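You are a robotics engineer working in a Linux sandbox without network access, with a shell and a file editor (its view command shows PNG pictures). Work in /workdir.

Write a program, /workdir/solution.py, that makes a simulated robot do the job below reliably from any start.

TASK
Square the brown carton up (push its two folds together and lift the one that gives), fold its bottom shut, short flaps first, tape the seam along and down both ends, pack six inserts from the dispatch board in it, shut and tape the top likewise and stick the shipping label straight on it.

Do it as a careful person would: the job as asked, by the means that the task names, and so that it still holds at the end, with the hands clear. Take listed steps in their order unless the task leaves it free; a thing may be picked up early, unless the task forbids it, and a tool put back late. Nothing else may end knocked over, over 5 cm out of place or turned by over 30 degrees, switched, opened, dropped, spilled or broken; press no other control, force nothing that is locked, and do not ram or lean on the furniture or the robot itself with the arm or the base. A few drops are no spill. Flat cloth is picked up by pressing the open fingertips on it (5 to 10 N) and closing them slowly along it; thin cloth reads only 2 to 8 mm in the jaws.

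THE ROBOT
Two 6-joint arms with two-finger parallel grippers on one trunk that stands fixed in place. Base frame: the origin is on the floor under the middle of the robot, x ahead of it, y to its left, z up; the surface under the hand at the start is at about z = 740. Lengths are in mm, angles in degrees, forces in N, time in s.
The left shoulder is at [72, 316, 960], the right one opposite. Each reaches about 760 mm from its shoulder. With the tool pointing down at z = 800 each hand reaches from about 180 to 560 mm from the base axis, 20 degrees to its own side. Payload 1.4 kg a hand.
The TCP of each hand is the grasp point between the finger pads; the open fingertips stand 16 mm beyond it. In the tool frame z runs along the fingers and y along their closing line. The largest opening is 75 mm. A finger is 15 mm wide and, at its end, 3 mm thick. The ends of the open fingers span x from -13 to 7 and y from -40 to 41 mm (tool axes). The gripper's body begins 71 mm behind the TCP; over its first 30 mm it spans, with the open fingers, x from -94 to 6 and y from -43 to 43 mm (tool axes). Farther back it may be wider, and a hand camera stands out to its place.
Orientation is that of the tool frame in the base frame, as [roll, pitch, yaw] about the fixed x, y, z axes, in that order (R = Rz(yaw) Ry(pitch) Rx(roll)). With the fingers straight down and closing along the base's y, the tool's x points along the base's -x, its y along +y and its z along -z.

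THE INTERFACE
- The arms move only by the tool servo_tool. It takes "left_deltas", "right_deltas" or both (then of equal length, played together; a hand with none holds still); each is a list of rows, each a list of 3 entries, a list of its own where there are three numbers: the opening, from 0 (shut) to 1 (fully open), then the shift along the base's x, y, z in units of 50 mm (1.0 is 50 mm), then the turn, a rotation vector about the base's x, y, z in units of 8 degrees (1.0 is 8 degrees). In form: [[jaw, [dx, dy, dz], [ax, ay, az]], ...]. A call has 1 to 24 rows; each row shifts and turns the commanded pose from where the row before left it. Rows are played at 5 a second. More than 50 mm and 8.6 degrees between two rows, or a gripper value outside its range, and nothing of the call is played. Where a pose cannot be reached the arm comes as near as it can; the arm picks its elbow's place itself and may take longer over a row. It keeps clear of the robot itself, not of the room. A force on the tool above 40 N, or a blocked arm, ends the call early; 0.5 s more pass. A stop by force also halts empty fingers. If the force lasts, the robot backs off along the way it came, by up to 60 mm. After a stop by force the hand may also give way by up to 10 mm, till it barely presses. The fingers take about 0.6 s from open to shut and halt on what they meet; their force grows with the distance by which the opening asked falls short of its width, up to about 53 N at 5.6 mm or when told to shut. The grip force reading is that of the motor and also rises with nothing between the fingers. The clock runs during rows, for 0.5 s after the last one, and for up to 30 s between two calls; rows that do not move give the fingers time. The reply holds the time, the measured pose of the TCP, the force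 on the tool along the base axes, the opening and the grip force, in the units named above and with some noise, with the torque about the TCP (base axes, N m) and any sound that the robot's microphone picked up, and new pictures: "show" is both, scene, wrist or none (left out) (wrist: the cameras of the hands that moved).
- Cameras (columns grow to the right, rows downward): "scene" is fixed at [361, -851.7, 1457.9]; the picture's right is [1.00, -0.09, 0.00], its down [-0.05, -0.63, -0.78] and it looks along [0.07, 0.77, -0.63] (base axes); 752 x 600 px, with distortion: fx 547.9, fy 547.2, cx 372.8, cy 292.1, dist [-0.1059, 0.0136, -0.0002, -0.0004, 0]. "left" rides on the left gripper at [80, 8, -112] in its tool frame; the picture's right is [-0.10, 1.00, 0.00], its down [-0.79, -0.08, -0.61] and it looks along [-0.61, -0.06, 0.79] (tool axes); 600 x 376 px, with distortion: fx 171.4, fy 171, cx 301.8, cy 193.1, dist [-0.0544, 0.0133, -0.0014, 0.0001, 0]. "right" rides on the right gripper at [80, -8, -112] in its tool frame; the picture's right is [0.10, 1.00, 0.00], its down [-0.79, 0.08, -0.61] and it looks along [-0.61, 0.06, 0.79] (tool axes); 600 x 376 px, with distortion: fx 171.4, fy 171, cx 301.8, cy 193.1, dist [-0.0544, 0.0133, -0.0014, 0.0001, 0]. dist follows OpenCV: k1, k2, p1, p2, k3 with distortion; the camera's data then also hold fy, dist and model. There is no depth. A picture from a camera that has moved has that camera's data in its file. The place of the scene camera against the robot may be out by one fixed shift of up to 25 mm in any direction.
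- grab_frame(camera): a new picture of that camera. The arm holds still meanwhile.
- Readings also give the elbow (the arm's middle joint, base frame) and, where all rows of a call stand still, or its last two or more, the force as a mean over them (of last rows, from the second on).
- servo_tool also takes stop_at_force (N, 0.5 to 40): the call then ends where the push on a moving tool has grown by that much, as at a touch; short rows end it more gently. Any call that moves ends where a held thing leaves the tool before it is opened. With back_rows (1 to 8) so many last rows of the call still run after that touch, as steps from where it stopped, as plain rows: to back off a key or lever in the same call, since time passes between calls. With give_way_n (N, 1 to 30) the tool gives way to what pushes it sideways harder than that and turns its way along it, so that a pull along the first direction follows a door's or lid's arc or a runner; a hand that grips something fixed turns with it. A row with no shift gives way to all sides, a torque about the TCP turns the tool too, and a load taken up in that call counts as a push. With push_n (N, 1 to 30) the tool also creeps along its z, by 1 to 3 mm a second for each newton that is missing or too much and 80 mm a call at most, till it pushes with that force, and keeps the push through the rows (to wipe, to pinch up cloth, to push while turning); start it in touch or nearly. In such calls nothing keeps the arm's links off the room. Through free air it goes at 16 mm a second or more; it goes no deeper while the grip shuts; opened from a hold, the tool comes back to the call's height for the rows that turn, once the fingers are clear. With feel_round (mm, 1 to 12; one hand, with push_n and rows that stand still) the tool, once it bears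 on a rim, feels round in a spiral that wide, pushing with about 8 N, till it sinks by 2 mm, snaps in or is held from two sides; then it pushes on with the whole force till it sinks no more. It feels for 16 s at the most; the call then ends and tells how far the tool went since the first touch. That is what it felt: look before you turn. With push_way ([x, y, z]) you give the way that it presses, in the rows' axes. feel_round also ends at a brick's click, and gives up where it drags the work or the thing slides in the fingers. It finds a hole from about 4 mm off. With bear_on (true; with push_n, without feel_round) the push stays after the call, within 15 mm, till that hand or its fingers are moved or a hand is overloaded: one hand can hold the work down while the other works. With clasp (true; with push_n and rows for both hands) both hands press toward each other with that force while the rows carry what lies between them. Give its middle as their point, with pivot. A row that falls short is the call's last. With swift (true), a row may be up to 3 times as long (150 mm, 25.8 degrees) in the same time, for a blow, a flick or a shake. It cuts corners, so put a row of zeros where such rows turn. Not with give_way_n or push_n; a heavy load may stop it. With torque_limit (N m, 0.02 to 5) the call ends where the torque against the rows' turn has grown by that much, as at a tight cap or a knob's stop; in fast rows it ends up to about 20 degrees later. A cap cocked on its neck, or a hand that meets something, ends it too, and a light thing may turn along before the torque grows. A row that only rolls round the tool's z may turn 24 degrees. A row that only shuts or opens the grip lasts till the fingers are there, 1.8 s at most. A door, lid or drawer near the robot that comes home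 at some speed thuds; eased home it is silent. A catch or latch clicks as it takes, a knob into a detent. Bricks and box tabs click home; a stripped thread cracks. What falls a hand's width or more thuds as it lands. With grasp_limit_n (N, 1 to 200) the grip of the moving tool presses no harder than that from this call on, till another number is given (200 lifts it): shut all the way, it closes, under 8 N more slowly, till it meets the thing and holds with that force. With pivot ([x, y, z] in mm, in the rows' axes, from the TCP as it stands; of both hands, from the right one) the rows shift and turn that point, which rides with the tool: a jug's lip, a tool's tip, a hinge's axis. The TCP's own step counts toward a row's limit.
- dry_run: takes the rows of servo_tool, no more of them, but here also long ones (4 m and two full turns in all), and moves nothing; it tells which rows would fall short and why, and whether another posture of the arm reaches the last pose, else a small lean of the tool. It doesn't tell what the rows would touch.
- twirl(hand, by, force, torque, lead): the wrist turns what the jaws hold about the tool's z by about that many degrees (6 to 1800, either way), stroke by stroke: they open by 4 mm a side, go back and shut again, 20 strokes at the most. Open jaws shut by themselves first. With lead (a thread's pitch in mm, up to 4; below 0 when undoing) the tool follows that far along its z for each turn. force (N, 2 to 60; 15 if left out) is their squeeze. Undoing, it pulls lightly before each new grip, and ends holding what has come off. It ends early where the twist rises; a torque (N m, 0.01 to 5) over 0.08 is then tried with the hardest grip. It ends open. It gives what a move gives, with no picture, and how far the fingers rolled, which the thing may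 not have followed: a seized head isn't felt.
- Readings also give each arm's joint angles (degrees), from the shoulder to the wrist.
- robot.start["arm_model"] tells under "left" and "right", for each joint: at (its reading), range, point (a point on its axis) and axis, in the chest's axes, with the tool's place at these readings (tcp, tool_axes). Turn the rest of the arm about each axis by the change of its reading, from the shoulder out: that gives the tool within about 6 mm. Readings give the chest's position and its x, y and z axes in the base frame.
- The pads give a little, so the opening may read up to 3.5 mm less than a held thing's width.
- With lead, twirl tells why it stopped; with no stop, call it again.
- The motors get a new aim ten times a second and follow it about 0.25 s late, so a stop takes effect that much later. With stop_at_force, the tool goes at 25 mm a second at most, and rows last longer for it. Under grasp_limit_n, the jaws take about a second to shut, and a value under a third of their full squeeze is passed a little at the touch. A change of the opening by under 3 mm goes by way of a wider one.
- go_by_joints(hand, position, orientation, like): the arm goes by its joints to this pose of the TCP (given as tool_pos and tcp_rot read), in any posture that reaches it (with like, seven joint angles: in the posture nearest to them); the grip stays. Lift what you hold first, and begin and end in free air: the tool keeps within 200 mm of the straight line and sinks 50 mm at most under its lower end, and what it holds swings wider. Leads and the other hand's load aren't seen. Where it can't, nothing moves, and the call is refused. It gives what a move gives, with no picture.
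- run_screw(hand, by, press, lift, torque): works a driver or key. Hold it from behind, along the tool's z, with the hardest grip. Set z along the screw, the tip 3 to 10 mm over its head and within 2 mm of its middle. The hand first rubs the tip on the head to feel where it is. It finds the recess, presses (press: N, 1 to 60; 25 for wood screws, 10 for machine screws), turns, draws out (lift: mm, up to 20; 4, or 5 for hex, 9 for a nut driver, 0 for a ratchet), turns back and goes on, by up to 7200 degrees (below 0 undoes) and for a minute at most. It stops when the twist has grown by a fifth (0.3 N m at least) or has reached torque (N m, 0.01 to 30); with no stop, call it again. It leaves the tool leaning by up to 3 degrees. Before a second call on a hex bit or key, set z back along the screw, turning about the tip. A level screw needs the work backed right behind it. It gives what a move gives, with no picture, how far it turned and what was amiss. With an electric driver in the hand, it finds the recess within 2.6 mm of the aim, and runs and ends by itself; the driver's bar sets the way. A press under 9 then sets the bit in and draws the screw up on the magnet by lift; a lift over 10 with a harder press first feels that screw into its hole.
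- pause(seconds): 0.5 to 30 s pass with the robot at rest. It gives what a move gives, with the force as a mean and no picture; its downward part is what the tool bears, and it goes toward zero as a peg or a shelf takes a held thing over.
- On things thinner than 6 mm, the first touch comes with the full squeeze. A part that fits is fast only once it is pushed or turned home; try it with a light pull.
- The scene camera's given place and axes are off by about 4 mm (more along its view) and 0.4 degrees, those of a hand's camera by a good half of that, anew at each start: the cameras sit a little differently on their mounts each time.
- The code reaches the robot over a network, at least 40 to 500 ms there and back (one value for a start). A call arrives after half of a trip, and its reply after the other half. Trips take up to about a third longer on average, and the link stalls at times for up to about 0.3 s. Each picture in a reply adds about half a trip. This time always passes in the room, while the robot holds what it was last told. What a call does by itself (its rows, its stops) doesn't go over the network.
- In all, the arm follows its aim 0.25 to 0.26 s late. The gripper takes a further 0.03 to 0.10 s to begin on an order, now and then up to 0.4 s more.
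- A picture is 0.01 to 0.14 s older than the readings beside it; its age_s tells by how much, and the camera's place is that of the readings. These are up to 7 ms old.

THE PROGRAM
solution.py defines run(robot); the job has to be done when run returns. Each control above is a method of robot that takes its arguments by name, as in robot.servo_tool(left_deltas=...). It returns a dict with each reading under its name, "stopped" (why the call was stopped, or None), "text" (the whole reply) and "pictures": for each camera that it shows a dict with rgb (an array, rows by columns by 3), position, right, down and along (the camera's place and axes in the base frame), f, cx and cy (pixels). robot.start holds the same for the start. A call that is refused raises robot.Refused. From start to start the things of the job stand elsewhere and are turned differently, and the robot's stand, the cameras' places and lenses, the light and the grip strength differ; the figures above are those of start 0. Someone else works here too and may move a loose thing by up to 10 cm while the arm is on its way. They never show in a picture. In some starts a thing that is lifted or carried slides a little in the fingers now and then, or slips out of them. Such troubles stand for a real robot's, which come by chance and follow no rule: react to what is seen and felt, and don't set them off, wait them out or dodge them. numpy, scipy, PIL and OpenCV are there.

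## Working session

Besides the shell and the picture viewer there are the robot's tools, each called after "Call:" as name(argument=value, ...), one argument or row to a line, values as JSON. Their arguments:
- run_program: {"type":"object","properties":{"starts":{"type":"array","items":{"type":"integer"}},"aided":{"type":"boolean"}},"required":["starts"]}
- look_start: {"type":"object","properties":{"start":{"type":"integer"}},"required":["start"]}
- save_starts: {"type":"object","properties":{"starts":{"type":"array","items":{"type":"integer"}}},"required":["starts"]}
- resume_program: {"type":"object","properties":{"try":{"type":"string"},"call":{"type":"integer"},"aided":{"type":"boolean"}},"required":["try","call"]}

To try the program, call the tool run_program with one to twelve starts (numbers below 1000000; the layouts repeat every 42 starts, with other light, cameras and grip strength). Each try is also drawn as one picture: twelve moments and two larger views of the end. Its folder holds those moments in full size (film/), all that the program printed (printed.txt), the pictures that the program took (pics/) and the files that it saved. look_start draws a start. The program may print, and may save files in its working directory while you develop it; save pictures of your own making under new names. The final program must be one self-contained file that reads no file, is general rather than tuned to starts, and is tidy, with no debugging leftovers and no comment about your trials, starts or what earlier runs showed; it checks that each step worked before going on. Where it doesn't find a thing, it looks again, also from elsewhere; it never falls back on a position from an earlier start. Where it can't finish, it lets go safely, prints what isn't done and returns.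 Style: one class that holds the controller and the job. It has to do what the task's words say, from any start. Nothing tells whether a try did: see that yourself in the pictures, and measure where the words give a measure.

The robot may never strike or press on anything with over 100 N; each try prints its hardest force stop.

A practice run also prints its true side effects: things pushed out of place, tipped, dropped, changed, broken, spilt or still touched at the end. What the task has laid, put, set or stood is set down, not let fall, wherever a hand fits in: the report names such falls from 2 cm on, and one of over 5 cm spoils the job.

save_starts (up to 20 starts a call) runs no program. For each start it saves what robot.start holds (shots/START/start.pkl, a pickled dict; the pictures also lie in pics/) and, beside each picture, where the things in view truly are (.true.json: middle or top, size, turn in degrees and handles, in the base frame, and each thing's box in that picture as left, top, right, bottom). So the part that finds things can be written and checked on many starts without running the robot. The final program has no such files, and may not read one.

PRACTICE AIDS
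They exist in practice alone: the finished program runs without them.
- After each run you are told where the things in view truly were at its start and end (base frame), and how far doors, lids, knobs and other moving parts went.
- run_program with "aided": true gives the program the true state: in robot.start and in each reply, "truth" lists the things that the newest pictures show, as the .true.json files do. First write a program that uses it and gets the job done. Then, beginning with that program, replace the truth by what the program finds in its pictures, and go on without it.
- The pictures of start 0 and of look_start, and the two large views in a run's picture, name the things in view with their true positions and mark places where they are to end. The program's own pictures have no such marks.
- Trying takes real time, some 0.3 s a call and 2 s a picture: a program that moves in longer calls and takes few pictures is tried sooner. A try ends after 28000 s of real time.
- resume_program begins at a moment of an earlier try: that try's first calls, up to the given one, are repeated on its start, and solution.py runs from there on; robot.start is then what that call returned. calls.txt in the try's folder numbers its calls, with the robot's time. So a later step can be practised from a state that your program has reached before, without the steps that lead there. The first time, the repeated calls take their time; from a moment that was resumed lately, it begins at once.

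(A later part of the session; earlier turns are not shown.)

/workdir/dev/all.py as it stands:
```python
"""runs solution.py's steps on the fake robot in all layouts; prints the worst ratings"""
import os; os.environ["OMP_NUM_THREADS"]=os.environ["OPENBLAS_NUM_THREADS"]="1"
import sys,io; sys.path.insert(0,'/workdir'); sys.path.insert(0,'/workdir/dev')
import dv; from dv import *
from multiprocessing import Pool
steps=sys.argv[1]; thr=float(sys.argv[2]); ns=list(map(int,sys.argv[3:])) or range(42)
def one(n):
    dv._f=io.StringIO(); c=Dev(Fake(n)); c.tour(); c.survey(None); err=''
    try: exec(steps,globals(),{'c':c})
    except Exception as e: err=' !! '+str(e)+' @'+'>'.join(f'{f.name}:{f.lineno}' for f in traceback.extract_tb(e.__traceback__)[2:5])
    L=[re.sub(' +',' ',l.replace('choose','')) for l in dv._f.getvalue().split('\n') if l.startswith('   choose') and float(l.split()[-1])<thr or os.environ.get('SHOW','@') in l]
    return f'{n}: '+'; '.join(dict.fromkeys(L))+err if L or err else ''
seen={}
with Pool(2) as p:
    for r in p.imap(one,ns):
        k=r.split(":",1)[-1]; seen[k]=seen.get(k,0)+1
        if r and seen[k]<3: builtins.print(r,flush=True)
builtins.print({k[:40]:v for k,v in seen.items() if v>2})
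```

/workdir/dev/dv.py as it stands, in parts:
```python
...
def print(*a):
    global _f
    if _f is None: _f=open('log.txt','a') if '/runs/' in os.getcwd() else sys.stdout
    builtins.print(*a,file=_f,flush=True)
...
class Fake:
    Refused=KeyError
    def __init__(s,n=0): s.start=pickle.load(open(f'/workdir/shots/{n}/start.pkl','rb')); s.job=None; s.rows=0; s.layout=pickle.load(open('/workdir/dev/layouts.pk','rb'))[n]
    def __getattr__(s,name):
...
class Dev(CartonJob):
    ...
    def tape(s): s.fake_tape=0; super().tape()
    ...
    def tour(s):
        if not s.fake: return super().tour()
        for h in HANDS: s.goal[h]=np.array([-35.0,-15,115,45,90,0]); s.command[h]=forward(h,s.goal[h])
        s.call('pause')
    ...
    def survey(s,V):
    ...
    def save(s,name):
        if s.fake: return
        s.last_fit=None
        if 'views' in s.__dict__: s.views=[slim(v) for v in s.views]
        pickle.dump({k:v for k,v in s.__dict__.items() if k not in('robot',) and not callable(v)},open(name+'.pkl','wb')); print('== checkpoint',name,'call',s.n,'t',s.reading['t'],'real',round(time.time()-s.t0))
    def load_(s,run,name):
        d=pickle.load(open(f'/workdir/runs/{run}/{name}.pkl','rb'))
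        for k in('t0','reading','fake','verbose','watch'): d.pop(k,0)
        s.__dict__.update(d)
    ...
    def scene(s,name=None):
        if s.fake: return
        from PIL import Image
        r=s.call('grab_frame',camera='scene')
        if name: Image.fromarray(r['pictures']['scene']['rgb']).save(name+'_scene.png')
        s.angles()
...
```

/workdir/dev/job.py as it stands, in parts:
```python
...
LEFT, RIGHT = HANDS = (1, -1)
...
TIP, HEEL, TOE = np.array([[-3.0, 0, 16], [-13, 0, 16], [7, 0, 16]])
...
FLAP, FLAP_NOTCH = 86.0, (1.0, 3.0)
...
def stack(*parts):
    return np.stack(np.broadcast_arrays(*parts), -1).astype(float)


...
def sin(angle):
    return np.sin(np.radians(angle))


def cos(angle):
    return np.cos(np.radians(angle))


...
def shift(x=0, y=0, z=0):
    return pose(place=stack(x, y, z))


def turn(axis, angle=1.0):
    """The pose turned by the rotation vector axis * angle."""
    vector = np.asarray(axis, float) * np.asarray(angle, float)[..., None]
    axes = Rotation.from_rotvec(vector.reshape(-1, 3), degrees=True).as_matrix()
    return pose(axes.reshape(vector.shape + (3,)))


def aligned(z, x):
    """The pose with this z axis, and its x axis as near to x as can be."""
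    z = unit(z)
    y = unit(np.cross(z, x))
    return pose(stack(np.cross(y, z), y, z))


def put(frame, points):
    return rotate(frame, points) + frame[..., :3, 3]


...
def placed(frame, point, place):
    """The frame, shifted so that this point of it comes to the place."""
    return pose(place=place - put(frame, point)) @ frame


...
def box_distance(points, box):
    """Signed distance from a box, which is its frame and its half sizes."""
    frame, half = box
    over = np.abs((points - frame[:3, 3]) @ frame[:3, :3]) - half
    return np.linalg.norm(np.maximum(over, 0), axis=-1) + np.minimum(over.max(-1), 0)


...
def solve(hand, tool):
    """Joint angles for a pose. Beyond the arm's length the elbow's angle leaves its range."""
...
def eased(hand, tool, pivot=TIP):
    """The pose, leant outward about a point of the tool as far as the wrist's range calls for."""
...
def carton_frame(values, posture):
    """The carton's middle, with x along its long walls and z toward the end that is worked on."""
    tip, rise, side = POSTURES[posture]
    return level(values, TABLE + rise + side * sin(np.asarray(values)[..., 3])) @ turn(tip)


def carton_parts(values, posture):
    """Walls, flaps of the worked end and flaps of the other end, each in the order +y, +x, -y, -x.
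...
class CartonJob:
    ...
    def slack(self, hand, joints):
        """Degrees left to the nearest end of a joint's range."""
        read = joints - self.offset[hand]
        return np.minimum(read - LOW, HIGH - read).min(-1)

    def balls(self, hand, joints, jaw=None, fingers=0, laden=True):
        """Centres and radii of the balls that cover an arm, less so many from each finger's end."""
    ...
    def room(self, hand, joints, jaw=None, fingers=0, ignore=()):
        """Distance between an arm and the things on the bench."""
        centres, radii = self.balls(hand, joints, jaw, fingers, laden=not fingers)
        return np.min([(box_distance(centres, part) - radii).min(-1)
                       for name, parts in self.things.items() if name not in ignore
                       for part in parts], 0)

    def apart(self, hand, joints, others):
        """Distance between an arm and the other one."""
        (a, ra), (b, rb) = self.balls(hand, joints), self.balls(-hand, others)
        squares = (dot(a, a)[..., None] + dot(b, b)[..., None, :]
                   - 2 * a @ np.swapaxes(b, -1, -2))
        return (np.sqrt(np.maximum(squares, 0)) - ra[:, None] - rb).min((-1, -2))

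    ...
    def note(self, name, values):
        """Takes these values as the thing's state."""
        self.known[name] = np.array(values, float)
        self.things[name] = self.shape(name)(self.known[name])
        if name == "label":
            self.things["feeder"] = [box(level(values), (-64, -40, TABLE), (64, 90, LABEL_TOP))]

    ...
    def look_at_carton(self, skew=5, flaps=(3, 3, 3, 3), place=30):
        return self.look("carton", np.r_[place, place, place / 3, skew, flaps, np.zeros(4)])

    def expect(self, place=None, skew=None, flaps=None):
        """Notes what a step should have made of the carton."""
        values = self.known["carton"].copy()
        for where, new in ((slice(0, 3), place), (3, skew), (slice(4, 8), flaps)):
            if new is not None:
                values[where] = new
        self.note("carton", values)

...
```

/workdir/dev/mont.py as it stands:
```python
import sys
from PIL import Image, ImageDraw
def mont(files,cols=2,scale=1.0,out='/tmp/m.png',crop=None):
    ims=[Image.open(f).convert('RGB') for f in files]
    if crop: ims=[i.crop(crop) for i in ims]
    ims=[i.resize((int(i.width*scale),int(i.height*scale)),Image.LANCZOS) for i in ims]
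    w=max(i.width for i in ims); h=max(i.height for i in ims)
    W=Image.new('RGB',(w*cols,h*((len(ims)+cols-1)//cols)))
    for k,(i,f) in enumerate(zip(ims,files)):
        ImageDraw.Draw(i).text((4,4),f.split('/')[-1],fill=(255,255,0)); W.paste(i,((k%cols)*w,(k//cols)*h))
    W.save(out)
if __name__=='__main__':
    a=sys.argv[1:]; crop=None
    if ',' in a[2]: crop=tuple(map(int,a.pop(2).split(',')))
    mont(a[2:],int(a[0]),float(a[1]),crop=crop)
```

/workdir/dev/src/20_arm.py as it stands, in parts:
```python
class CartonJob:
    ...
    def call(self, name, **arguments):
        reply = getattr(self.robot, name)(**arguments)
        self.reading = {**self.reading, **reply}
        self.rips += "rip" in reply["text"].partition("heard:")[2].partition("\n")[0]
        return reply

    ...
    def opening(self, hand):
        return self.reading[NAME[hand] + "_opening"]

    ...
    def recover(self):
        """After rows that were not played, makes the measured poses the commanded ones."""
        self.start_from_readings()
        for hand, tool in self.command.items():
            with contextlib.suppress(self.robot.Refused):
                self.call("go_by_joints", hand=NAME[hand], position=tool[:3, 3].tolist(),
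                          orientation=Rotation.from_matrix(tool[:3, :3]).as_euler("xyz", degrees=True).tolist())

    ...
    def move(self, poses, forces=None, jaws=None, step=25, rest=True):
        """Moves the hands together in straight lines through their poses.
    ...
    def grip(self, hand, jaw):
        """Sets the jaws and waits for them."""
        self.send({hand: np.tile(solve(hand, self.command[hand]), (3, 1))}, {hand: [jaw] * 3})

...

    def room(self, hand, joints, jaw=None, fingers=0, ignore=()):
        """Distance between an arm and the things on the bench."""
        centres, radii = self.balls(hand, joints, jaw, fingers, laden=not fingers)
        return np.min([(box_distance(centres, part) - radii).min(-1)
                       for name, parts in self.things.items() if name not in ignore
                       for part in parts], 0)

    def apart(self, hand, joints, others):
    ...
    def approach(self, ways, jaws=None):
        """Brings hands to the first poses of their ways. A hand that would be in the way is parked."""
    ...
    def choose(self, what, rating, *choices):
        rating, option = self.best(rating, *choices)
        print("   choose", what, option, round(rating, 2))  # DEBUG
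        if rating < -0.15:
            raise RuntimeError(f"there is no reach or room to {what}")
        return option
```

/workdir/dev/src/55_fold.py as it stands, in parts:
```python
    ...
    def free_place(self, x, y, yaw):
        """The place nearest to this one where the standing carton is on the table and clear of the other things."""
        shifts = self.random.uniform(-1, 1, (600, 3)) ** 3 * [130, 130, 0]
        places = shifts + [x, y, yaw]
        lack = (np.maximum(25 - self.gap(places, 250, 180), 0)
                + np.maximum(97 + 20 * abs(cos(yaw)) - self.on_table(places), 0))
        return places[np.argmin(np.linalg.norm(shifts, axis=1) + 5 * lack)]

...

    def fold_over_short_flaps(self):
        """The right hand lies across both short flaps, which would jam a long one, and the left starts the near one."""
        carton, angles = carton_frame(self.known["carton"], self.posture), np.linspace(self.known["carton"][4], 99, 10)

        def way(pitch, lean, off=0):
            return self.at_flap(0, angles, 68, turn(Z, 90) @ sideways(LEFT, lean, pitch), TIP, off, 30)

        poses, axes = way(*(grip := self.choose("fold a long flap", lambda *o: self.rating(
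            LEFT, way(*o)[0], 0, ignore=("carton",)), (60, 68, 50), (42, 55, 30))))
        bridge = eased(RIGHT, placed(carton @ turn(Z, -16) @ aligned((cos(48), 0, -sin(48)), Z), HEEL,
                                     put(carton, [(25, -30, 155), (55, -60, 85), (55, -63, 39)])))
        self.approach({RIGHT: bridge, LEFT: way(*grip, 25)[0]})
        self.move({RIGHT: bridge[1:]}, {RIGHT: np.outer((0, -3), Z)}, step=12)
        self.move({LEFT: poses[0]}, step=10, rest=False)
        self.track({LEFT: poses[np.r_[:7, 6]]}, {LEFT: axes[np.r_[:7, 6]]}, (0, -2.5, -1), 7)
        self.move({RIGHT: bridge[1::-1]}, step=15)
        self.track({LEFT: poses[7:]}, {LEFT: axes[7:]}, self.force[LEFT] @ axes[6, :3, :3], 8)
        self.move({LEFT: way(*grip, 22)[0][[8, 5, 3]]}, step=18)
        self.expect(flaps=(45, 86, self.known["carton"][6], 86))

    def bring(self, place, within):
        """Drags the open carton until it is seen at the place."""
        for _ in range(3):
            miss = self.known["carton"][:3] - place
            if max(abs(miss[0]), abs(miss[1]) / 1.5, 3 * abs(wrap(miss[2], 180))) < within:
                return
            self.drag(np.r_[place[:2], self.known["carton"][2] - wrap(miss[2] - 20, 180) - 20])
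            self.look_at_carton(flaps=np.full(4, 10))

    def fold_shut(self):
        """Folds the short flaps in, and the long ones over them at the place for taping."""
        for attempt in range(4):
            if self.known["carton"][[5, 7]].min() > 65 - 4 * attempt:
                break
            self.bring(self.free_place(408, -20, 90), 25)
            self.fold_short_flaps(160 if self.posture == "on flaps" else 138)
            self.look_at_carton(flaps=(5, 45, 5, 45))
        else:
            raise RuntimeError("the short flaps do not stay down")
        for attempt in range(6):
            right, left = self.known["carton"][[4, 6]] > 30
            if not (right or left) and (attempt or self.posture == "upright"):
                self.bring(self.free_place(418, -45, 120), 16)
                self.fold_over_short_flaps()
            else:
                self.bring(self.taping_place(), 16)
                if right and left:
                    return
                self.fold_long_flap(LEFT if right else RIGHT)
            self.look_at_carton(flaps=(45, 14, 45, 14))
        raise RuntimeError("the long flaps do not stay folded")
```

```bash
cd /workdir; cat > /tmp/s1.py <<'E'
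import sys; sys.path.insert(0,'/workdir/dev')
from dv import *
c=Dev(Fake(21)); c.tour(); c.survey(None); c.posture='upright'
def rooms(h,J,parts,jaw,fingers=0):
    ce,ra=c.balls(h,J,jaw,fingers); return np.min([(box_distance(ce,p)-ra).min(-1) for p in parts],0)
for place in [(408,-20,90),(440,-20,90),(420,-30,105),(418,-45,120)]:
  c.note('carton',np.r_[place,90,0,80,0,80,90,90,90,90]); C=carton_frame(c.known['carton'],'upright')
  for flap in (2,0):
    s=1-flap   # side of folded flap
    ang=np.array([0,20,40,55,68,80.])
    V=c.known['carton']+np.outer(ang,np.eye(12)[4+flap]); F=carton_parts(V,'upright')[4+flap][0]
    parts=c.things['carton']; other=[parts[4+2-flap]]; low=parts[:4]
    resB=[]
    for y,yaw,slope in itertools.product((25,35,45,55),(-24,-16,-8,0,8,16),(45,48,52)):
        B=eased(RIGHT,placed(C@turn(Z,yaw)@aligned((cos(slope),0,-sin(slope)),Z),HEEL,put(C,[(25,-s*y,155),(55,-s*y,85),(55,-s*y,39)])))
        J=solve(RIGHT,B); r=c.slack(RIGHT,J).min(); a=rooms(RIGHT,J,other,0).min()
        f=min(rooms(RIGHT,J[2:],[(F[i],parts[4+flap][1])],0).min() for i in range(4))
        resB.append((min(r,a,f),y,yaw,slope,r,a,f,J))
    resB.sort(key=lambda r:-r[0]); JB=resB[0][-1]
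    print(place,'flap',flap); [print('  B',np.round(r[:-1],0)) for r in resB[:2]]
    res=[]
    for along,tilt,about,depth in itertools.product((60,80,100),(30,40,50,60,70),(0,180),(18,)):
        W=F@shift(s*along,0,FLAP/2-depth)@turn(Y,180+s*tilt)@turn(Z,about)
        J=solve(LEFT,W); r=c.slack(LEFT,J).min(); a=rooms(LEFT,J,other+low,0.1).min(); ap=c.apart(LEFT,J[:4],JB[2]).min(); rm=c.room(LEFT,J,0,0,('carton',)).min()
        res.append((min(r,a,ap,rm),along,tilt,about,r,a,ap,rm))
    res.sort(key=lambda r:-r[0]); [print('  P',np.round(r,0)) for r in res[:3]]
E
python3 /tmp/s1.py
```

```text
(408, -20, 90) flap 2
  B [ 1. 55. 16. 52.  7.  2.  1.]
  B [ 0. 55. 16. 48.  8.  4.  0.]
  P [ -1. 100.  70. 180.   2.  -1.  26.  38.]
  P [ -2. 100.  60. 180.  -2.  -1.  28.  44.]
  P [ -5.  80.  60. 180.  -2.  -5.  17.  46.]
(408, -20, 90) flap 0
  B [-1. 25.  8. 52.  3. -1.  7.]
  B [-3. 25.  8. 48.  3. -3.  8.]
  P [-19.  60.  60.   0. -19. -12.  -6.   3.]
  P [-19.  60.  70. 180. -12. -19.  -5.  42.]
  P [-20.  80.  70.   0. -13.  -7.   3. -20.]
(440, -20, 90) flap 2
  B [ 1. 55. 16. 52. 10.  2.  1.]
  B [ 1. 45.  8. 52.  1.  3.  3.]
  P [ -1. 100.  60. 180.   4.  -1.  28.  43.]
  P [ -1. 100.  70. 180.   8.  -1.  26.  38.]
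  P [ -2. 100.  50. 180.   0.  -2.  29.  45.]
(440, -20, 90) flap 0
  B [-1. 25.  8. 52.  6. -1.  7.]
  B [-4. 25.  8. 48.  6. -4.  8.]
  P [-19.  60.  70.   0. -19. -12.  -6.   0.]
  P [-21.  80.  70.   0. -16.  -7.   3. -21.]
  P [-27. 100.  70.   0. -20.  -1.  22. -27.]
(420, -30, 105) flap 2
  B [ 4. 35.  0. 52. 11.  4.  5.]
  B [ 4. 35.  0. 48. 12.  4.  4.]
  P [-14.  60.  50. 180. -14. -14.  -5.  70.]
  P [-15.  80.  40. 180. -15.  -8.  -3.  53.]
  P [-15.  80.  50. 180. -15.  -7.   5.  63.]
(420, -30, 105) flap 0
  B [ 3. 45. -8. 52.  3.  3.  3.]
  B [-3. 35.  0. 52. 13. -3.  5.]
  P [ -2. 100.  70. 180.   4.  -2.  16.  55.]
  P [ -4. 100.  60. 180.   1.  -4.  16.  45.]
  P [ -7.  80.  70. 180.   6.  -7.   3.  61.]
(418, -45, 120) flap 2
  B [-1. 25. -8. 52. 19. -1.  7.]
  B [-2. 25. -8. 48. 19. -2. -1.]
  P [-19. 100.  60.   0. -19.  -4.  20.   3.]
  P [-19.  60.  70.   0. -16. -19.  -5.  29.]
  P [-21. 100.  40.   0.   1. -21.   4.   7.]
(418, -45, 120) flap 0
  B [ -3.  55. -16.  52.  12.  -3.   1.]
  B [-8. 55. -8. 52. 12. -8. 13.]
  P [ -4. 100.  60. 180.  14.  -4.  20.  66.]
  P [ -4. 100.  70. 180.  -4.  -2.  21.  59.]
  P [ -7.  80.  70. 180.  -1.  -7.   7.  60.]
```

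```bash
cd /workdir; cat > /tmp/s1.py <<'E'
import sys; sys.path.insert(0,'/workdir/dev')
from dv import *
c=Dev(Fake(21)); c.tour(); c.survey(None); c.posture='upright'
def rooms(h,J,parts,jaw,fingers=0):
    ce,ra=c.balls(h,J,jaw,fingers); return np.min([(box_distance(ce,p)-ra).min(-1) for p in parts],0)
out=[]
for place in itertools.product((410,440,470),(-60,-20,20),(80,90,100,110,120,130)):
  c.note('carton',np.r_[place,90,0,80,0,80,90,90,90,90]); C=carton_frame(c.known['carton'],'upright')
  for flap in (2,0):
    s=1-flap
    ang=np.array([0,20,40,55,68,78.])
    V=c.known['carton']+np.outer(ang,np.eye(12)[4+flap]); F=carton_parts(V,'upright')[4+flap][0]
    parts=c.things['carton']; other=[parts[4+2-flap]]
    O=np.array(list(itertools.product((25,35,45,55),(-16,-8,0,8,16),(48,)))); y,yaw,slope=O.T[...,None]
    B=eased(RIGHT,placed(C@turn(Z,yaw)@aligned(stack(cos(slope),0,-sin(slope)),Z),HEEL,put(C,stack(np.array([25,55,55]),-s*y,np.array([155,85,39])))))
    J=solve(RIGHT,B); r=c.slack(RIGHT,J).min(-1); a=rooms(RIGHT,J,other,0).min(-1); f=np.min([rooms(RIGHT,J[:,2],[(F[i],parts[4+flap][1])],0) for i in range(4)],0)
    i=np.argmax(np.min([r-5,a,f+4],0)); b=np.r_[O[i],r[i],a[i],f[i]]; JB=J[i]; sb=min(r[i]-5,a[i],f[i]+4)
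    O=np.array(list(itertools.product((85,100),(30,40,50,60,70,80),(0,180)))); along,tilt,about=O.T[...,None]
    W=F@shift(s*along,0,FLAP/2-18)@turn(Y,180+s*tilt)@turn(Z,about)
    J=solve(LEFT,W); r=c.slack(LEFT,J).min(-1); a=rooms(LEFT,J,other,0.1).min(-1); ap=c.apart(LEFT,J[:,:4],JB[2]).min(-1); rm=c.room(LEFT,J,0,0,('carton',)).min(-1)
    sc=np.min([r-5,a,ap-10,rm-10],0); i=sc.argmax()
    out.append((min(sb,sc[i]),place,flap,b,np.r_[O[i],r[i],a[i],ap[i],rm[i]]))
out.sort(key=lambda r:-r[0])
for r in out[:22]: print(round(r[0]),r[1],r[2],r[3].round(),r[4].round())
E
python3 /tmp/s1.py
```

```text
2 (470, 20, 90) 2 [55. 16. 48.  7.  4.  0.] [100.  70. 180.  16.  39.  26.  25.]
2 (470, -60, 90) 2 [45.  8. 48.  9.  4.  1.] [100.  50. 180.   9.   2.  23.  63.]
1 (440, -20, 90) 2 [55. 16. 48. 11.  4. -3.] [100.  70. 180.  10.  39.  26.  41.]
0 (440, -60, 90) 2 [45.  8. 48.  7.  4.  3.] [100.  60. 180.   5.  19.  21.  55.]
0 (440, 20, 90) 2 [55. 16. 48.  5.  4.  1.] [100.  70. 180.  13.  39.  26.  24.]
0 (410, -20, 90) 2 [55. 16. 48.  8.  4. -0.] [100.  70. 180.   5.  39.  26.  41.]
-1 (470, -20, 90) 2 [55. 16. 48. 13.  4. -5.] [100.  60. 180.  13.  19.  28.  47.]
-1 (470, -60, 80) 2 [55. 16. 48.  5.  4.  1.] [85. 80.  0.  4. 16. 12. 46.]
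-2 (440, -60, 80) 2 [55. 16. 48.  3.  4.  1.] [100.  60. 180.  18.  19.  28.  52.]
-3 (470, 20, 100) 2 [45.  8. 48. 11.  4. -1.] [ 85.  60. 180.   2.   4.  14.  30.]
-3 (470, -60, 130) 0 [25. 16. 48. 12. -1. -3.] [ 85.  70. 180.   2.  -0.  20.  71.]
-3 (410, 20, 90) 2 [55. 16. 48.  2.  4.  1.] [100.  70. 180.   7.  39.  26.  24.]
-3 (470, 20, 120) 0 [55.  0. 48. 29. -3. -2.] [100.  70. 180.  12.  10.  32.  52.]
-3 (470, -60, 120) 0 [25. 16. 48. 19. -3. -7.] [100.  70. 180.  10.  10.  33.  69.]
-4 (410, 20, 110) 0 [35. -8. 48.  1. -3. -7.] [100.  70. 180.   2.  10.  12.  49.]
-4 (440, -20, 130) 0 [25. 16. 48. 15. -2. -6.] [100.  60. 180.   7.  -4.  29.  61.]
-4 (470, -20, 130) 0 [55.  0. 48. 24. -2. -1.] [100.  60. 180.  14.  -4.  26.  67.]
-4 (440, 20, 130) 0 [55.  0. 48. 33. -2. -2.] [100.  60. 180.  11.  -4.  31.  61.]
-4 (470, 20, 130) 0 [ 55. -16.  48.  20.   3.  -6.] [100.  60. 180.  15.  -4.  22.  63.]
-4 (410, 20, 130) 0 [25. 16. 48. 22. -3. -8.] [100.  60. 180.   5.  -4.  31.  31.]
-4 (410, -60, 90) 2 [45.  8. 48.  5.  4.  3.] [100.  60. 180.   1.  19.  21.  55.]
-4 (410, -60, 100) 0 [45. -8. 48.  1. -4.  3.] [100.  80. 180.   7.  24.  16.  60.]
```

```bash
cd /workdir; python3 - <<'E'
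import re
p='dev/src/55_fold.py'; s=open(p).read()
a=s.index('    def fold_over_short_flaps'); b=s.index('    def bring(')
s=s[:a]+'''    def fold_over_short_flaps(self):
        """The right hand lies across both short flaps, which would jam a long one. The left turns the far one in by its corner."""
        values, near = self.known["carton"], self.things["carton"][4]
        carton, angles = carton_frame(values, self.posture), np.r_[values[6], np.linspace(values[6], 54, 6), 67, 80, 60]
        flaps, half = carton_parts(values + np.outer(angles - values[6], np.eye(12)[6]), self.posture)[6]

        def pinch(tilt, along, about):
            return (flaps @ shift(-along, 0, FLAP / 2 - 18) @ turn(Y, 180 - tilt) @ turn(Z, about)
                    @ shift(z=np.r_[-50, np.zeros(8), -55]))

        def bridge(across, yaw, roll):
            tool = carton @ turn(Z, yaw) @ aligned((cos(48), 0, -sin(48)), Z) @ turn(Z, roll)
            return eased(RIGHT, placed(tool, HEEL, put(carton, stack([25, 55, 55], across, [155, 85, 39]))))

        def rating(hand, ways, *parts):
            return np.minimum(self.rating(hand, ways, 0.1, ignore=("carton",)),
                              self.room(hand, solve(hand, ways), 0, parts=parts).min(-1) / 20 + 0.5)

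        left = pinch(*self.choose("turn a long flap", lambda *o: rating(LEFT, pinch(*o), near),
                                  (60, 70, 50, 78), (98, 88), (180, 0)))
        right = bridge(*self.choose("hold the short flaps", lambda *o: rating(RIGHT, bridge(*o), near, *zip(flaps[3:7], 4 * [half])),
                                    (45, 55, 35, 25), (8, 16, 0, -8), (0, 10, -10, 20, -20)))
        self.approach({LEFT: left, RIGHT: right}, {LEFT: 0.6})
        self.move({LEFT: left[1]}, step=15)
        self.grip(LEFT, 0)
        if self.opening(LEFT) > 1:
            self.move({LEFT: left[[1, 1]], RIGHT: right[1:]}, {h: np.outer((0, -3), Z) for h in HANDS}, step=12)
            self.move({LEFT: left[2:7]}, {LEFT: -3 * Z}, step=14)
            self.move({RIGHT: right[1::-1]}, step=15)
            self.move({LEFT: left[7:9]}, {LEFT: -2 * Z}, step=14)
            self.call("pause", seconds=3)
            self.expect(flaps=(values[4], 86, 45, 86))
            left = left[:7:-1]
        self.grip(LEFT, 0.3)
        self.move({LEFT: left[0]}, step=15)

'''+s[b:]
s=s.replace("self.bring(self.free_place(418, -45, 120), 16)","self.bring(self.free_place(440, -25, 90), 18)")
open(p,'w').write(s)
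p='dev/src/20_arm.py'; s=open(p).read()
s=s.replace('''    def room(self, hand, joints, jaw=None, fingers=0, ignore=()):
        """Distance between an arm and the things on the bench."""
        centres, radii = self.balls(hand, joints, jaw, fingers, laden=not fingers)
        return np.min([(box_distance(centres, part) - radii).min(-1)
                       for name, parts in self.things.items() if name not in ignore
                       for part in parts], 0)
''','''    def room(self, hand, joints, jaw=None, fingers=0, ignore=(), parts=()):
        """Distance between an arm and these boxes, or else the things on the bench."""
        centres, radii = self.balls(hand, joints, jaw, fingers, laden=not fingers)
        parts = parts or [part for name, boxes in self.things.items() if name not in ignore for part in boxes]
        return np.min([(box_distance(centres, part) - radii).min(-1) for part in parts], 0)
''')
open(p,'w').write(s)
E
bash dev/build
cat > solution.py <<'E'
import sys; sys.path.insert(0,'/workdir/dev')
from dv import *
@guarded
def run(c):
    c.load_('056_start21','before'); c.recover()
    c.bring(c.free_place(440,-25,90),18); c.save("before"); c.verbose=c.watch=True; c.fold_over_short_flaps(); c.verbose=c.watch=False
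    c.look_at_carton(flaps=(45,14,45,14))
    if c.known['carton'][6]<30: return
    c.save('one'); c.fold_shut(); c.scene('d'); c.save('folded')
    c.tape(); c.scene('e'); c.save('top')
E
bash dev/fake 21 | cut -c1-220 | head -50
python3 dev/all.py "
c.posture='upright'
for k in INSERTS: del c.things[k]
c.note('carton',np.r_[c.free_place(440,-25,90)+c.random.uniform(-1,1,3)*[15,20,5],90,0,80,0,80,90,90,90,90]); c.fold_over_short_flaps()" 0.45
```

```text
   choose drag 1 [  0.   0.  20. 180.] 1.03
   look carton [440.  -24.9  90.   91.3   1.2  78.4  -0.1  79.6  90.   90.   90.   90. ] 0.6
   choose turn a long flap [ 70.  98. 180.] 0.23
   choose hold the short flaps [ 45.   8. -10.] 0.43
[731] fold_over_short_flaps:1249 t=27 | l p[527.1  60.9 903.7] e[0. 0. 0.] F[0. 0. 0.] o47 q[  7.  52.  81.  29.  21. 109.]
[733] fold_over_short_flaps:1252 t=31 | l p[527.1  60.9 903.7] e[0. 0. 0.] F[ 0.  0. -3.] o47 q[  7.  52.  81.  29.  21. 109.] | r p[392.3  37.1 838.6] e[0. 0. 0.] F[ 0.  0. -3.] o0 q[ 28.  38. 102.  23.  51. 105.]
[734] fold_over_short_flaps:1253 t=34 | l p[478.7  60.9 879.1] e[0. 0. 0.] F[ 0.  0. -3.] o47 q[  8.  46. 118. -47.  27. 100.]
[735] fold_over_short_flaps:1254 t=36 | r p[392.3   7.1 954.6] e[0. 0. 0.] F[0. 0. 0.] o0 q[ 24.  25.  93.  48.  50. 101.]
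[736] fold_over_short_flaps:1255 t=38 | l p[468.2  60.9 854.4] e[0. 0. 0.] F[ 0.  0. -2.] o47 q[  8.  56. 120. -79.  28.  93.]
[739] fold_over_short_flaps:1260 t=40 | l p[459.  112.6 883.3] e[0. 0. 0.] F[0. 0. 0.] o47 q[  0.  42. 124. -47.  20.  90.]
   look carton [440.  -24.9  90.   91.3   1.2  86.   45.   86.   90.   90.   90.   90. ] 0.6
   choose tape the carton [475. -30. 145.] 1.04
   choose drag 1 [  2. -35. -20.   0.] 1.04
   look carton [475.  -30.  145.   91.3   1.2  86.   45.   86.   90.   90.   90.   90. ] 0.6
   choose fold a long flap [32. 35.] 0.83
   choose fold a long flap [58. 55.] 1.04
   look carton [475.  -30.  145.   91.3  45.   86.   45.   86.   90.   90.   90.   90. ] 0.6
   choose tape the carton [475. -30. 145.] 1.04
   choose take the tape gun [20.  0.] 1.06
   look gun [ 380.3 -442.4  -89.3] 0.6
   look gun [ 352.3 -442.7  -89.3] 0.6
   choose take the tape gun [ 10. 180.] 1.03
   look gun [ 352.3 -442.7  -89.3] 0.6
   in hand [0. 0. 0.] 0.6 [0. 0. 0.]
   choose hold the flap [10. 46. 25.] 1.02
   look carton [475.  -30.  145.   91.3  45.   86.   45.   86.   90.   90.   90.   90. ] 0.6
   glance carton [475.  -30.  145.   91.3  45.   88.   90.   88.   90.   90.   90.   90. ] 0.6
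   in hand [0. 0. 0.] 0.6 [0. 0. 0.]
   in hand [0. 0. 0.] 0.6 [0. 0. 0.]
   in hand [0. 0. 0.] 0.6 [0. 0. 0.]
   in hand [0. 0. 0.] 0.6 [0. 0. 0.]
   in hand [0. 0. 0.] 0.6 [0. 0. 0.]
   in hand [0. 0. 0.] 0.6 [0. 0. 0.]
   rips [3. 0. 3.]
   in hand [0. 0. 0.] 0.6 [0. 0. 0.]
0:  hold the short flaps [ 55. 16. -10.] 0.38
1:  hold the short flaps [ 55. 16. -10.] 0.38
2:  hold the short flaps [ 45. 8. -10.] 0.43
12:  hold the short flaps [ 45. 8. -10.] 0.38
18:  hold the short flaps [ 45. 8. -10.] 0.43
37:  hold the short flaps [ 45. 8. -10.] 0.33
40:  hold the short flaps [ 45. 8. -10.] 0.42
{'  hold the short flaps [ 55. 16. -10.] 0': 35, '  hold the short flaps [ 45. 8. -10.] 0.': 4}
```

Call:
resume_program(
  try="056_start21",
  call=707,
  aided=true,
)

```text
start 21: the program ran to its end; ended at 1630 s after 111 calls; force stops 0; side effects: none; picture: runs/057_start21/film.png
truly, at the start (base frame, mm): insert middle [332.0, 259.0, 765.0], turned 91.0 degrees; brown carton inside top [428.0, 14.0, 828.0], turned -116.0 degrees; insert middle [532.0, 349.0, 765.0], turned 90.0 degrees; insert middle [433.0, 263.0, 765.0], turned 92.0 degrees; insert middle [535.0, 267.0, 765.0], turned 93.0 degrees; insert middle [328.0, 341.0, 765.0], turned 93.0 degrees; insert middle [430.0, 345.0, 765.0], turned 94.0 degrees; shipping label middle [495.0, -529.0, 823.0], turned -91.0 degrees; brown carton back bottom flap middle [308.0, -117.0, 752.0], turned to 0.0 degrees (shut 90.0, open 0.0); brown carton front bottom flap middle [383.0, 36.0, 742.0], turned to 0.0 degrees (shut 90.0, open 0.0); brown carton right bottom flap middle [296.0, -150.0, 745.0], turned to -0.0 degrees (shut 90.0, open 0.0); brown carton left bottom flap middle [402.0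, 65.0, 749.0], turned to 0.0 degrees (shut 90.0, open 0.0); brown carton back wall middle [393.0, -158.0, 752.0], turned to 178.0 degrees (shut 90.0, open 0.0); dispatch board middle [436.0, 304.0, 744.0], turned 92.0 degrees; brown carton right wall middle [377.0, -190.0, 745.0], turned to 2.0 degrees (shut 90.0, open 0.0); brown carton left wall middle [483.0, 26.0, 749.0], turned to 2.0 degrees (shut 90.0, open 0.0)
truly, at the end (base frame, mm): brown carton middle [564.0, 39.0, 792.0], turned -49.0 degrees; insert middle [579.0, -54.0, 764.0], turned 41.0 degrees; insert middle [527.0, -93.0, 764.0], turned 40.0 degrees; insert middle [520.0, -1.0, 762.0], turned 43.0 degrees; insert middle [481.0, -37.0, 777.0], turned 40.0 degrees; shipping label middle [496.0, -529.0, 823.0], turned -91.0 degrees; brown carton back top flap middle [438.0, -79.0, 886.0], turned to 0.5 degrees (shut 90.0, open 0.0); brown carton left top flap middle [450.0, 40.0, 840.0], turned to 88.6 degrees (shut 90.0, open 0.0); brown carton right top flap middle [551.0, -81.0, 844.0], turned to 83.7 degrees (shut 90.0, open 0.0); brown carton back wall middle [437.0, -80.0, 792.0], turned to 92.1 degrees (shut 90.0, open 0.0); brown carton front top flap middle [544.0, 21.0, 877.0], turned to 38.7 degrees (shut 90.0, open 0.0); brown carton right wall middle [581.0, -112.0, 792.0], turned to 87.9 degrees (shut 90.0, open 0.0); brown carton left wall middle [420.0, 72.0, 792.0], turned to 87.9 degrees (shut 90.0, open 0.0); brown carton right bottom flap middle [551.0, -80.0, 745.0], turned to 89.7 degrees (shut 90.0, open 0.0); brown carton back bottom flap middle [470.0, -51.0, 742.0], turned to 90.0 degrees (shut 90.0, open 0.0); brown carton left bottom flap middle [450.0, 40.0, 745.0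], turned to 89.7 degrees (shut 90.0, open 0.0)
truly, parts that move: brown carton back bottom flap turns from 90 (shut) to 0 (open) degrees: 0 at the start, 0 to 90 on the way, 90 at the end; brown carton front bottom flap turns from 90 (shut) to 0 (open) degrees: 0 at the start, 0 to 90 on the way, 90 at the end; brown carton right bottom flap turns from 90 (shut) to 0 (open) degrees: -0 at the start, -0 to 89.7 on the way, 89.7 at the end; brown carton left bottom flap turns from 90 (shut) to 0 (open) degrees: 0 at the start, 0 to 89.7 on the way, 89.7 at the end; brown carton back wall turns from 90 (shut) to 0 (open) degrees: 178 at the start, 92.1 to 178 on the way, 92.1 at the end; brown carton right wall turns from 90 (shut) to 0 (open) degrees: 2 at the start, 2 to 87.9 on the way, 87.9 at the end; brown carton left wall turns from 90 (shut) to 0 (open) degrees: 2 at the start, 2 to 87.9 on the way, 87.9 at the end; brown carton back top flap turns from 90 (shut) to 0 (open) degrees: 0.6 at the start, 0.5 to 1.2 on the way, 0.5 at the end
```

```bash
cd /workdir; J=1 bash dev/lg 230; ls runs/057_start21
```

```text
# 057_start21
 choose drag 1 [0 0 20 180] 1.03
 look carton [437.2 -25.2 92.6 91.4 1.8 80.8 -1 80.2 90 90 90 90] 0.45 = [436.5 -24.6 792 93] bB=90 bW=92 fB=90 lT=80 lW=88 rT=80 rW=88 tilt 90
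== checkpoint before call 727 t 1436.8 real 58
 choose turn a long flap [70 98 180] -0.03
 choose hold the short flaps [45 8 0] 0.46
[731] fold_over_short_flaps:1249 t=1455 | l p[518.3 65.7 899.4] e[2.9 -0.9 4.3] o45 = [437 -24.6 792 -85.1] bB=90 bW=92 fB=90 lB=90 lT=80 lW=88 rT=80 tilt 90
[734] fold_over_short_flaps:1252 t=1461 | l p[520.8 65.6 899.2] e[0.3 -0.8 4.5] o2 | r p[385 29.1 831.8] e[3.4 5.9 6.9] o0 = [436 -25.1 792 93.2] bB=90 bW=92 fB=90 lT=97 lW=88 rB=90 rT=100 rW=88 tilt 90
[736] fold_over_short_flaps:1253 t=1466 | l p[472 63.6 876.4] e[-0.1 -1 2.7] o2 = [435.5 -24.6 792 93.5] bB=90 bW=92 fB=90 fT=51 lT=98 lW=88 rB=90 rT=101 rW=88 tilt 90
[738] fold_over_short_flaps:1254 t=1470 | r p[389.8 5.2 947] e[-0.1 -0.2 7.7] o0 = [436 -24.6 792 -84.4] bB=90 bW=92 fB=90 fT=52 lB=90 lT=89 lW=88 rT=86 tilt 90
[740] fold_over_short_flaps:1255 t=1473 | l p[460.1 63.5 852.2] e[1.4 -1.4 2.2] o2 = [436 -25.1 792 -84.8] bB=90 bW=92 fB=90 fT=78 lT=90 lW=88 rB=90 rT=89 tilt 90
[744] fold_over_short_flaps:1260 t=1482 | l p[448.7 113 879] e[1.2 0.3 4.3] o23 = [436 -24.6 792 -84.4] bB=90 bW=92 fB=90 fT=44 lB=90 lT=89 lW=88 rT=85 tilt 90
 look carton [437.2 -24.7 93.7 91.8 1.5 89.2 42.8 86.5 90 90 90 90] 0.5 = [436 -24.6 792 93.2] bW=92 fT=44 lB=90 lT=89 lW=88 rT=85 rW=88 tilt 90
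== checkpoint one call 749 t 1488.8 real 152
 choose tape the carton [475 -30 145] 1.04
 choose drag 1 [2 -35 -20 0] 1.04
 look carton [474.3 -1.4 135 89.2 -1.6 90.5 44.3 84.1 90 90 90 90] 0.17
 look wide carton [440.5 11.8 101.1 95 -1.7 92.3 44.1 83.4 90 90 90 90] 0.24
 look carton [490.1 -20.7 150.4 92.9 -0.2 89.1 42.4 85.5 90 90 90 90] 0.12
 look wide carton [591.2 11.6 104.4 94.1 7.1 87.7 39.8 90.1 90 90 90 90] 0.23
 look carton [487.1 -20.9 154.6 93.1 2.7 88 42.5 86.1 90 90 90 90] 0.11
 look wide carton [423.9 -27.2 100 86.7 2.8 90.3 36.3 84.1 90 90 90 90] 0.32 = [436 -24.6 792 93.2] bW=92 fB=90 fT=44 lB=90 lT=89 lW=88 rT=85 rW=88 tilt 90
 choose drag 1 [2 -35 -20 0] 1.04
 look carton [475.6 -23.4 138.6 91.7 1.1 88.1 37.7 83.4 90 90 90 90] 0.52 = [473.9 -21.5 792 139.4] bB=90 bW=92 fT=37 lT=88 lW=88 rB=90 rT=83 rW=88 tilt 90
 choose drag 1 [2 -35 -20 0] 1.04
 look carton [489.9 -10 135 90.2 2.8 87.3 39.9 84.3 90 90 90 90] 0.42 = [485.6 -9.2 792 132.8] bB=90 bW=92 fT=39 lT=89 lW=88 rB=90 rT=84 rW=88 tilt 90
 choose fold a long flap [32 35] -0.48
t
 grip = {h: self.choose("fold a long flap", lambda *o: self.rating(h, way(h, *o)[0], 0, ignore=("carton",)),
 (58, 45, 70, 32, 82), (55, 45, 35)) for h in HANDS}
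RuntimeError: there is no reach or room to fold a long flap
[817] died t=1628 | l p[375.2 -11.7 983.5] e[-0.4 -1 4.8] o0 | r p[452.7 -186.5 936] e[1.1 -1.6 3.7] o0 = [485.6 -9.2 792 132.8] bB=90 bW=92 fT=39 lB=90 lT=89 lW=88 rB=90 rT=84 rW=88 tilt 90
== checkpoint died call 818 t 1628.1 real 399
before.pkl
calls.txt
died.pkl
died_scene.png
film
film.png
log.txt
look0727.pk
look0749.pk
look0780.pk
look0797.pk
look0817.pk
one.pkl
pics
printed.txt
solution.py
w0731_scene.png
w0734_scene.png
w0736_scene.png
w0738_scene.png
w0740_scene.png
w0744_scene.png
```

```bash
cd /workdir; ls runs/050_start21 runs/052_start21 runs/053_start21| head -70; cat runs/050_start21/solution.py; grep -n "label" -r runs/05[2-4]_start21/solution.py | head
```

```text
runs/050_start21:
a.pk
a_right.png
b.pk
b_right.png
b_scene.png
c1_scene.png
c2_scene.png
c3_scene.png
c4_scene.png
calls.txt
d.pk
d_right.png
film
film.png
home.pkl
label.pkl
log.txt
look0422.pk
look0437.pk
pics
pinched.pkl
printed.txt
solution.py

runs/052_start21:
before.pkl
calls.txt
died.pkl
died_scene.png
film
film.png
log.txt
look0668.pk
look0687.pk
look0724.pk
look0741.pk
look0778.pk
look0795.pk
look0832.pk
look0849.pk
pics
printed.txt
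solution.py
w0693_scene.png
w0695_scene.png
w0697_scene.png
w0699_scene.png
w0701_scene.png
w0703_scene.png
w0705_scene.png
w0707_scene.png
w0709_scene.png
w0711_scene.png
w0713_scene.png
w0715_scene.png
w0717_scene.png
w0719_scene.png
w0747_scene.png
w0749_scene.png
w0751_scene.png
w0753_scene.png
w0755_scene.png
w0757_scene.png
w0759_scene.png
w0761_scene.png
w0763_scene.png
w0765_scene.png
w0767_scene.png
w0769_scene.png
import sys; sys.path.insert(0,'/workdir/dev')
from dv import *
@guarded
def run(c):
    c.load_('045_start21','bottom'); c.held={}; c.load[RIGHT]=None
    c.shift_gun(np.array([448.5,-377.7,2.9]))
    c.save('home')
    def grasp(pitch,about,yaw=0):
        return placed(turn(Z,yaw)@turn(X,-pitch)@aligned(Y,X)@turn(Z,about),TIP,(0,-39,0))
    def way(*o):
        return shift(z=np.array([35,15,0,50]))@level(c.known['label'],LABEL_TOP)@shift(0,np.array([-50,-30,0,-90]))@grasp(*o)
    o=c.choose('label',lambda *o:c.rating(RIGHT,way(*o),0.3,4,('label',)),(30,),(180,))
    W=way(*o); c.approach({RIGHT:W},{RIGHT:0.45}); c.shot('a',RIGHT); c.glance(RIGHT,'label',(10,10,4)); W=way(*o)
    c.move({RIGHT:W[1]},step=10); c.settle(RIGHT,within=1.5); c.move({RIGHT:W[2]},step=8); c.shot('b',RIGHT); c.scene('b'); c.log('in',[RIGHT])
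    c.grip(RIGHT,0); c.log('shut',[RIGHT]); c.save('pinched')
    for i in range(1,5):
        c.move({RIGHT:blend(W[2],W[3],i/4)},step=8); c.log('pull',[RIGHT]); c.scene(f'c{i}'); print(c.truth['shipping label'])
    c.shot('d',RIGHT); c.save('label')
```

```bash
cd /workdir/runs/050_start21; python3 ../../dev/mont.py 2 1 a_right.png b_right.png d_right.png c4_scene.png
```

```text
(no output)
```

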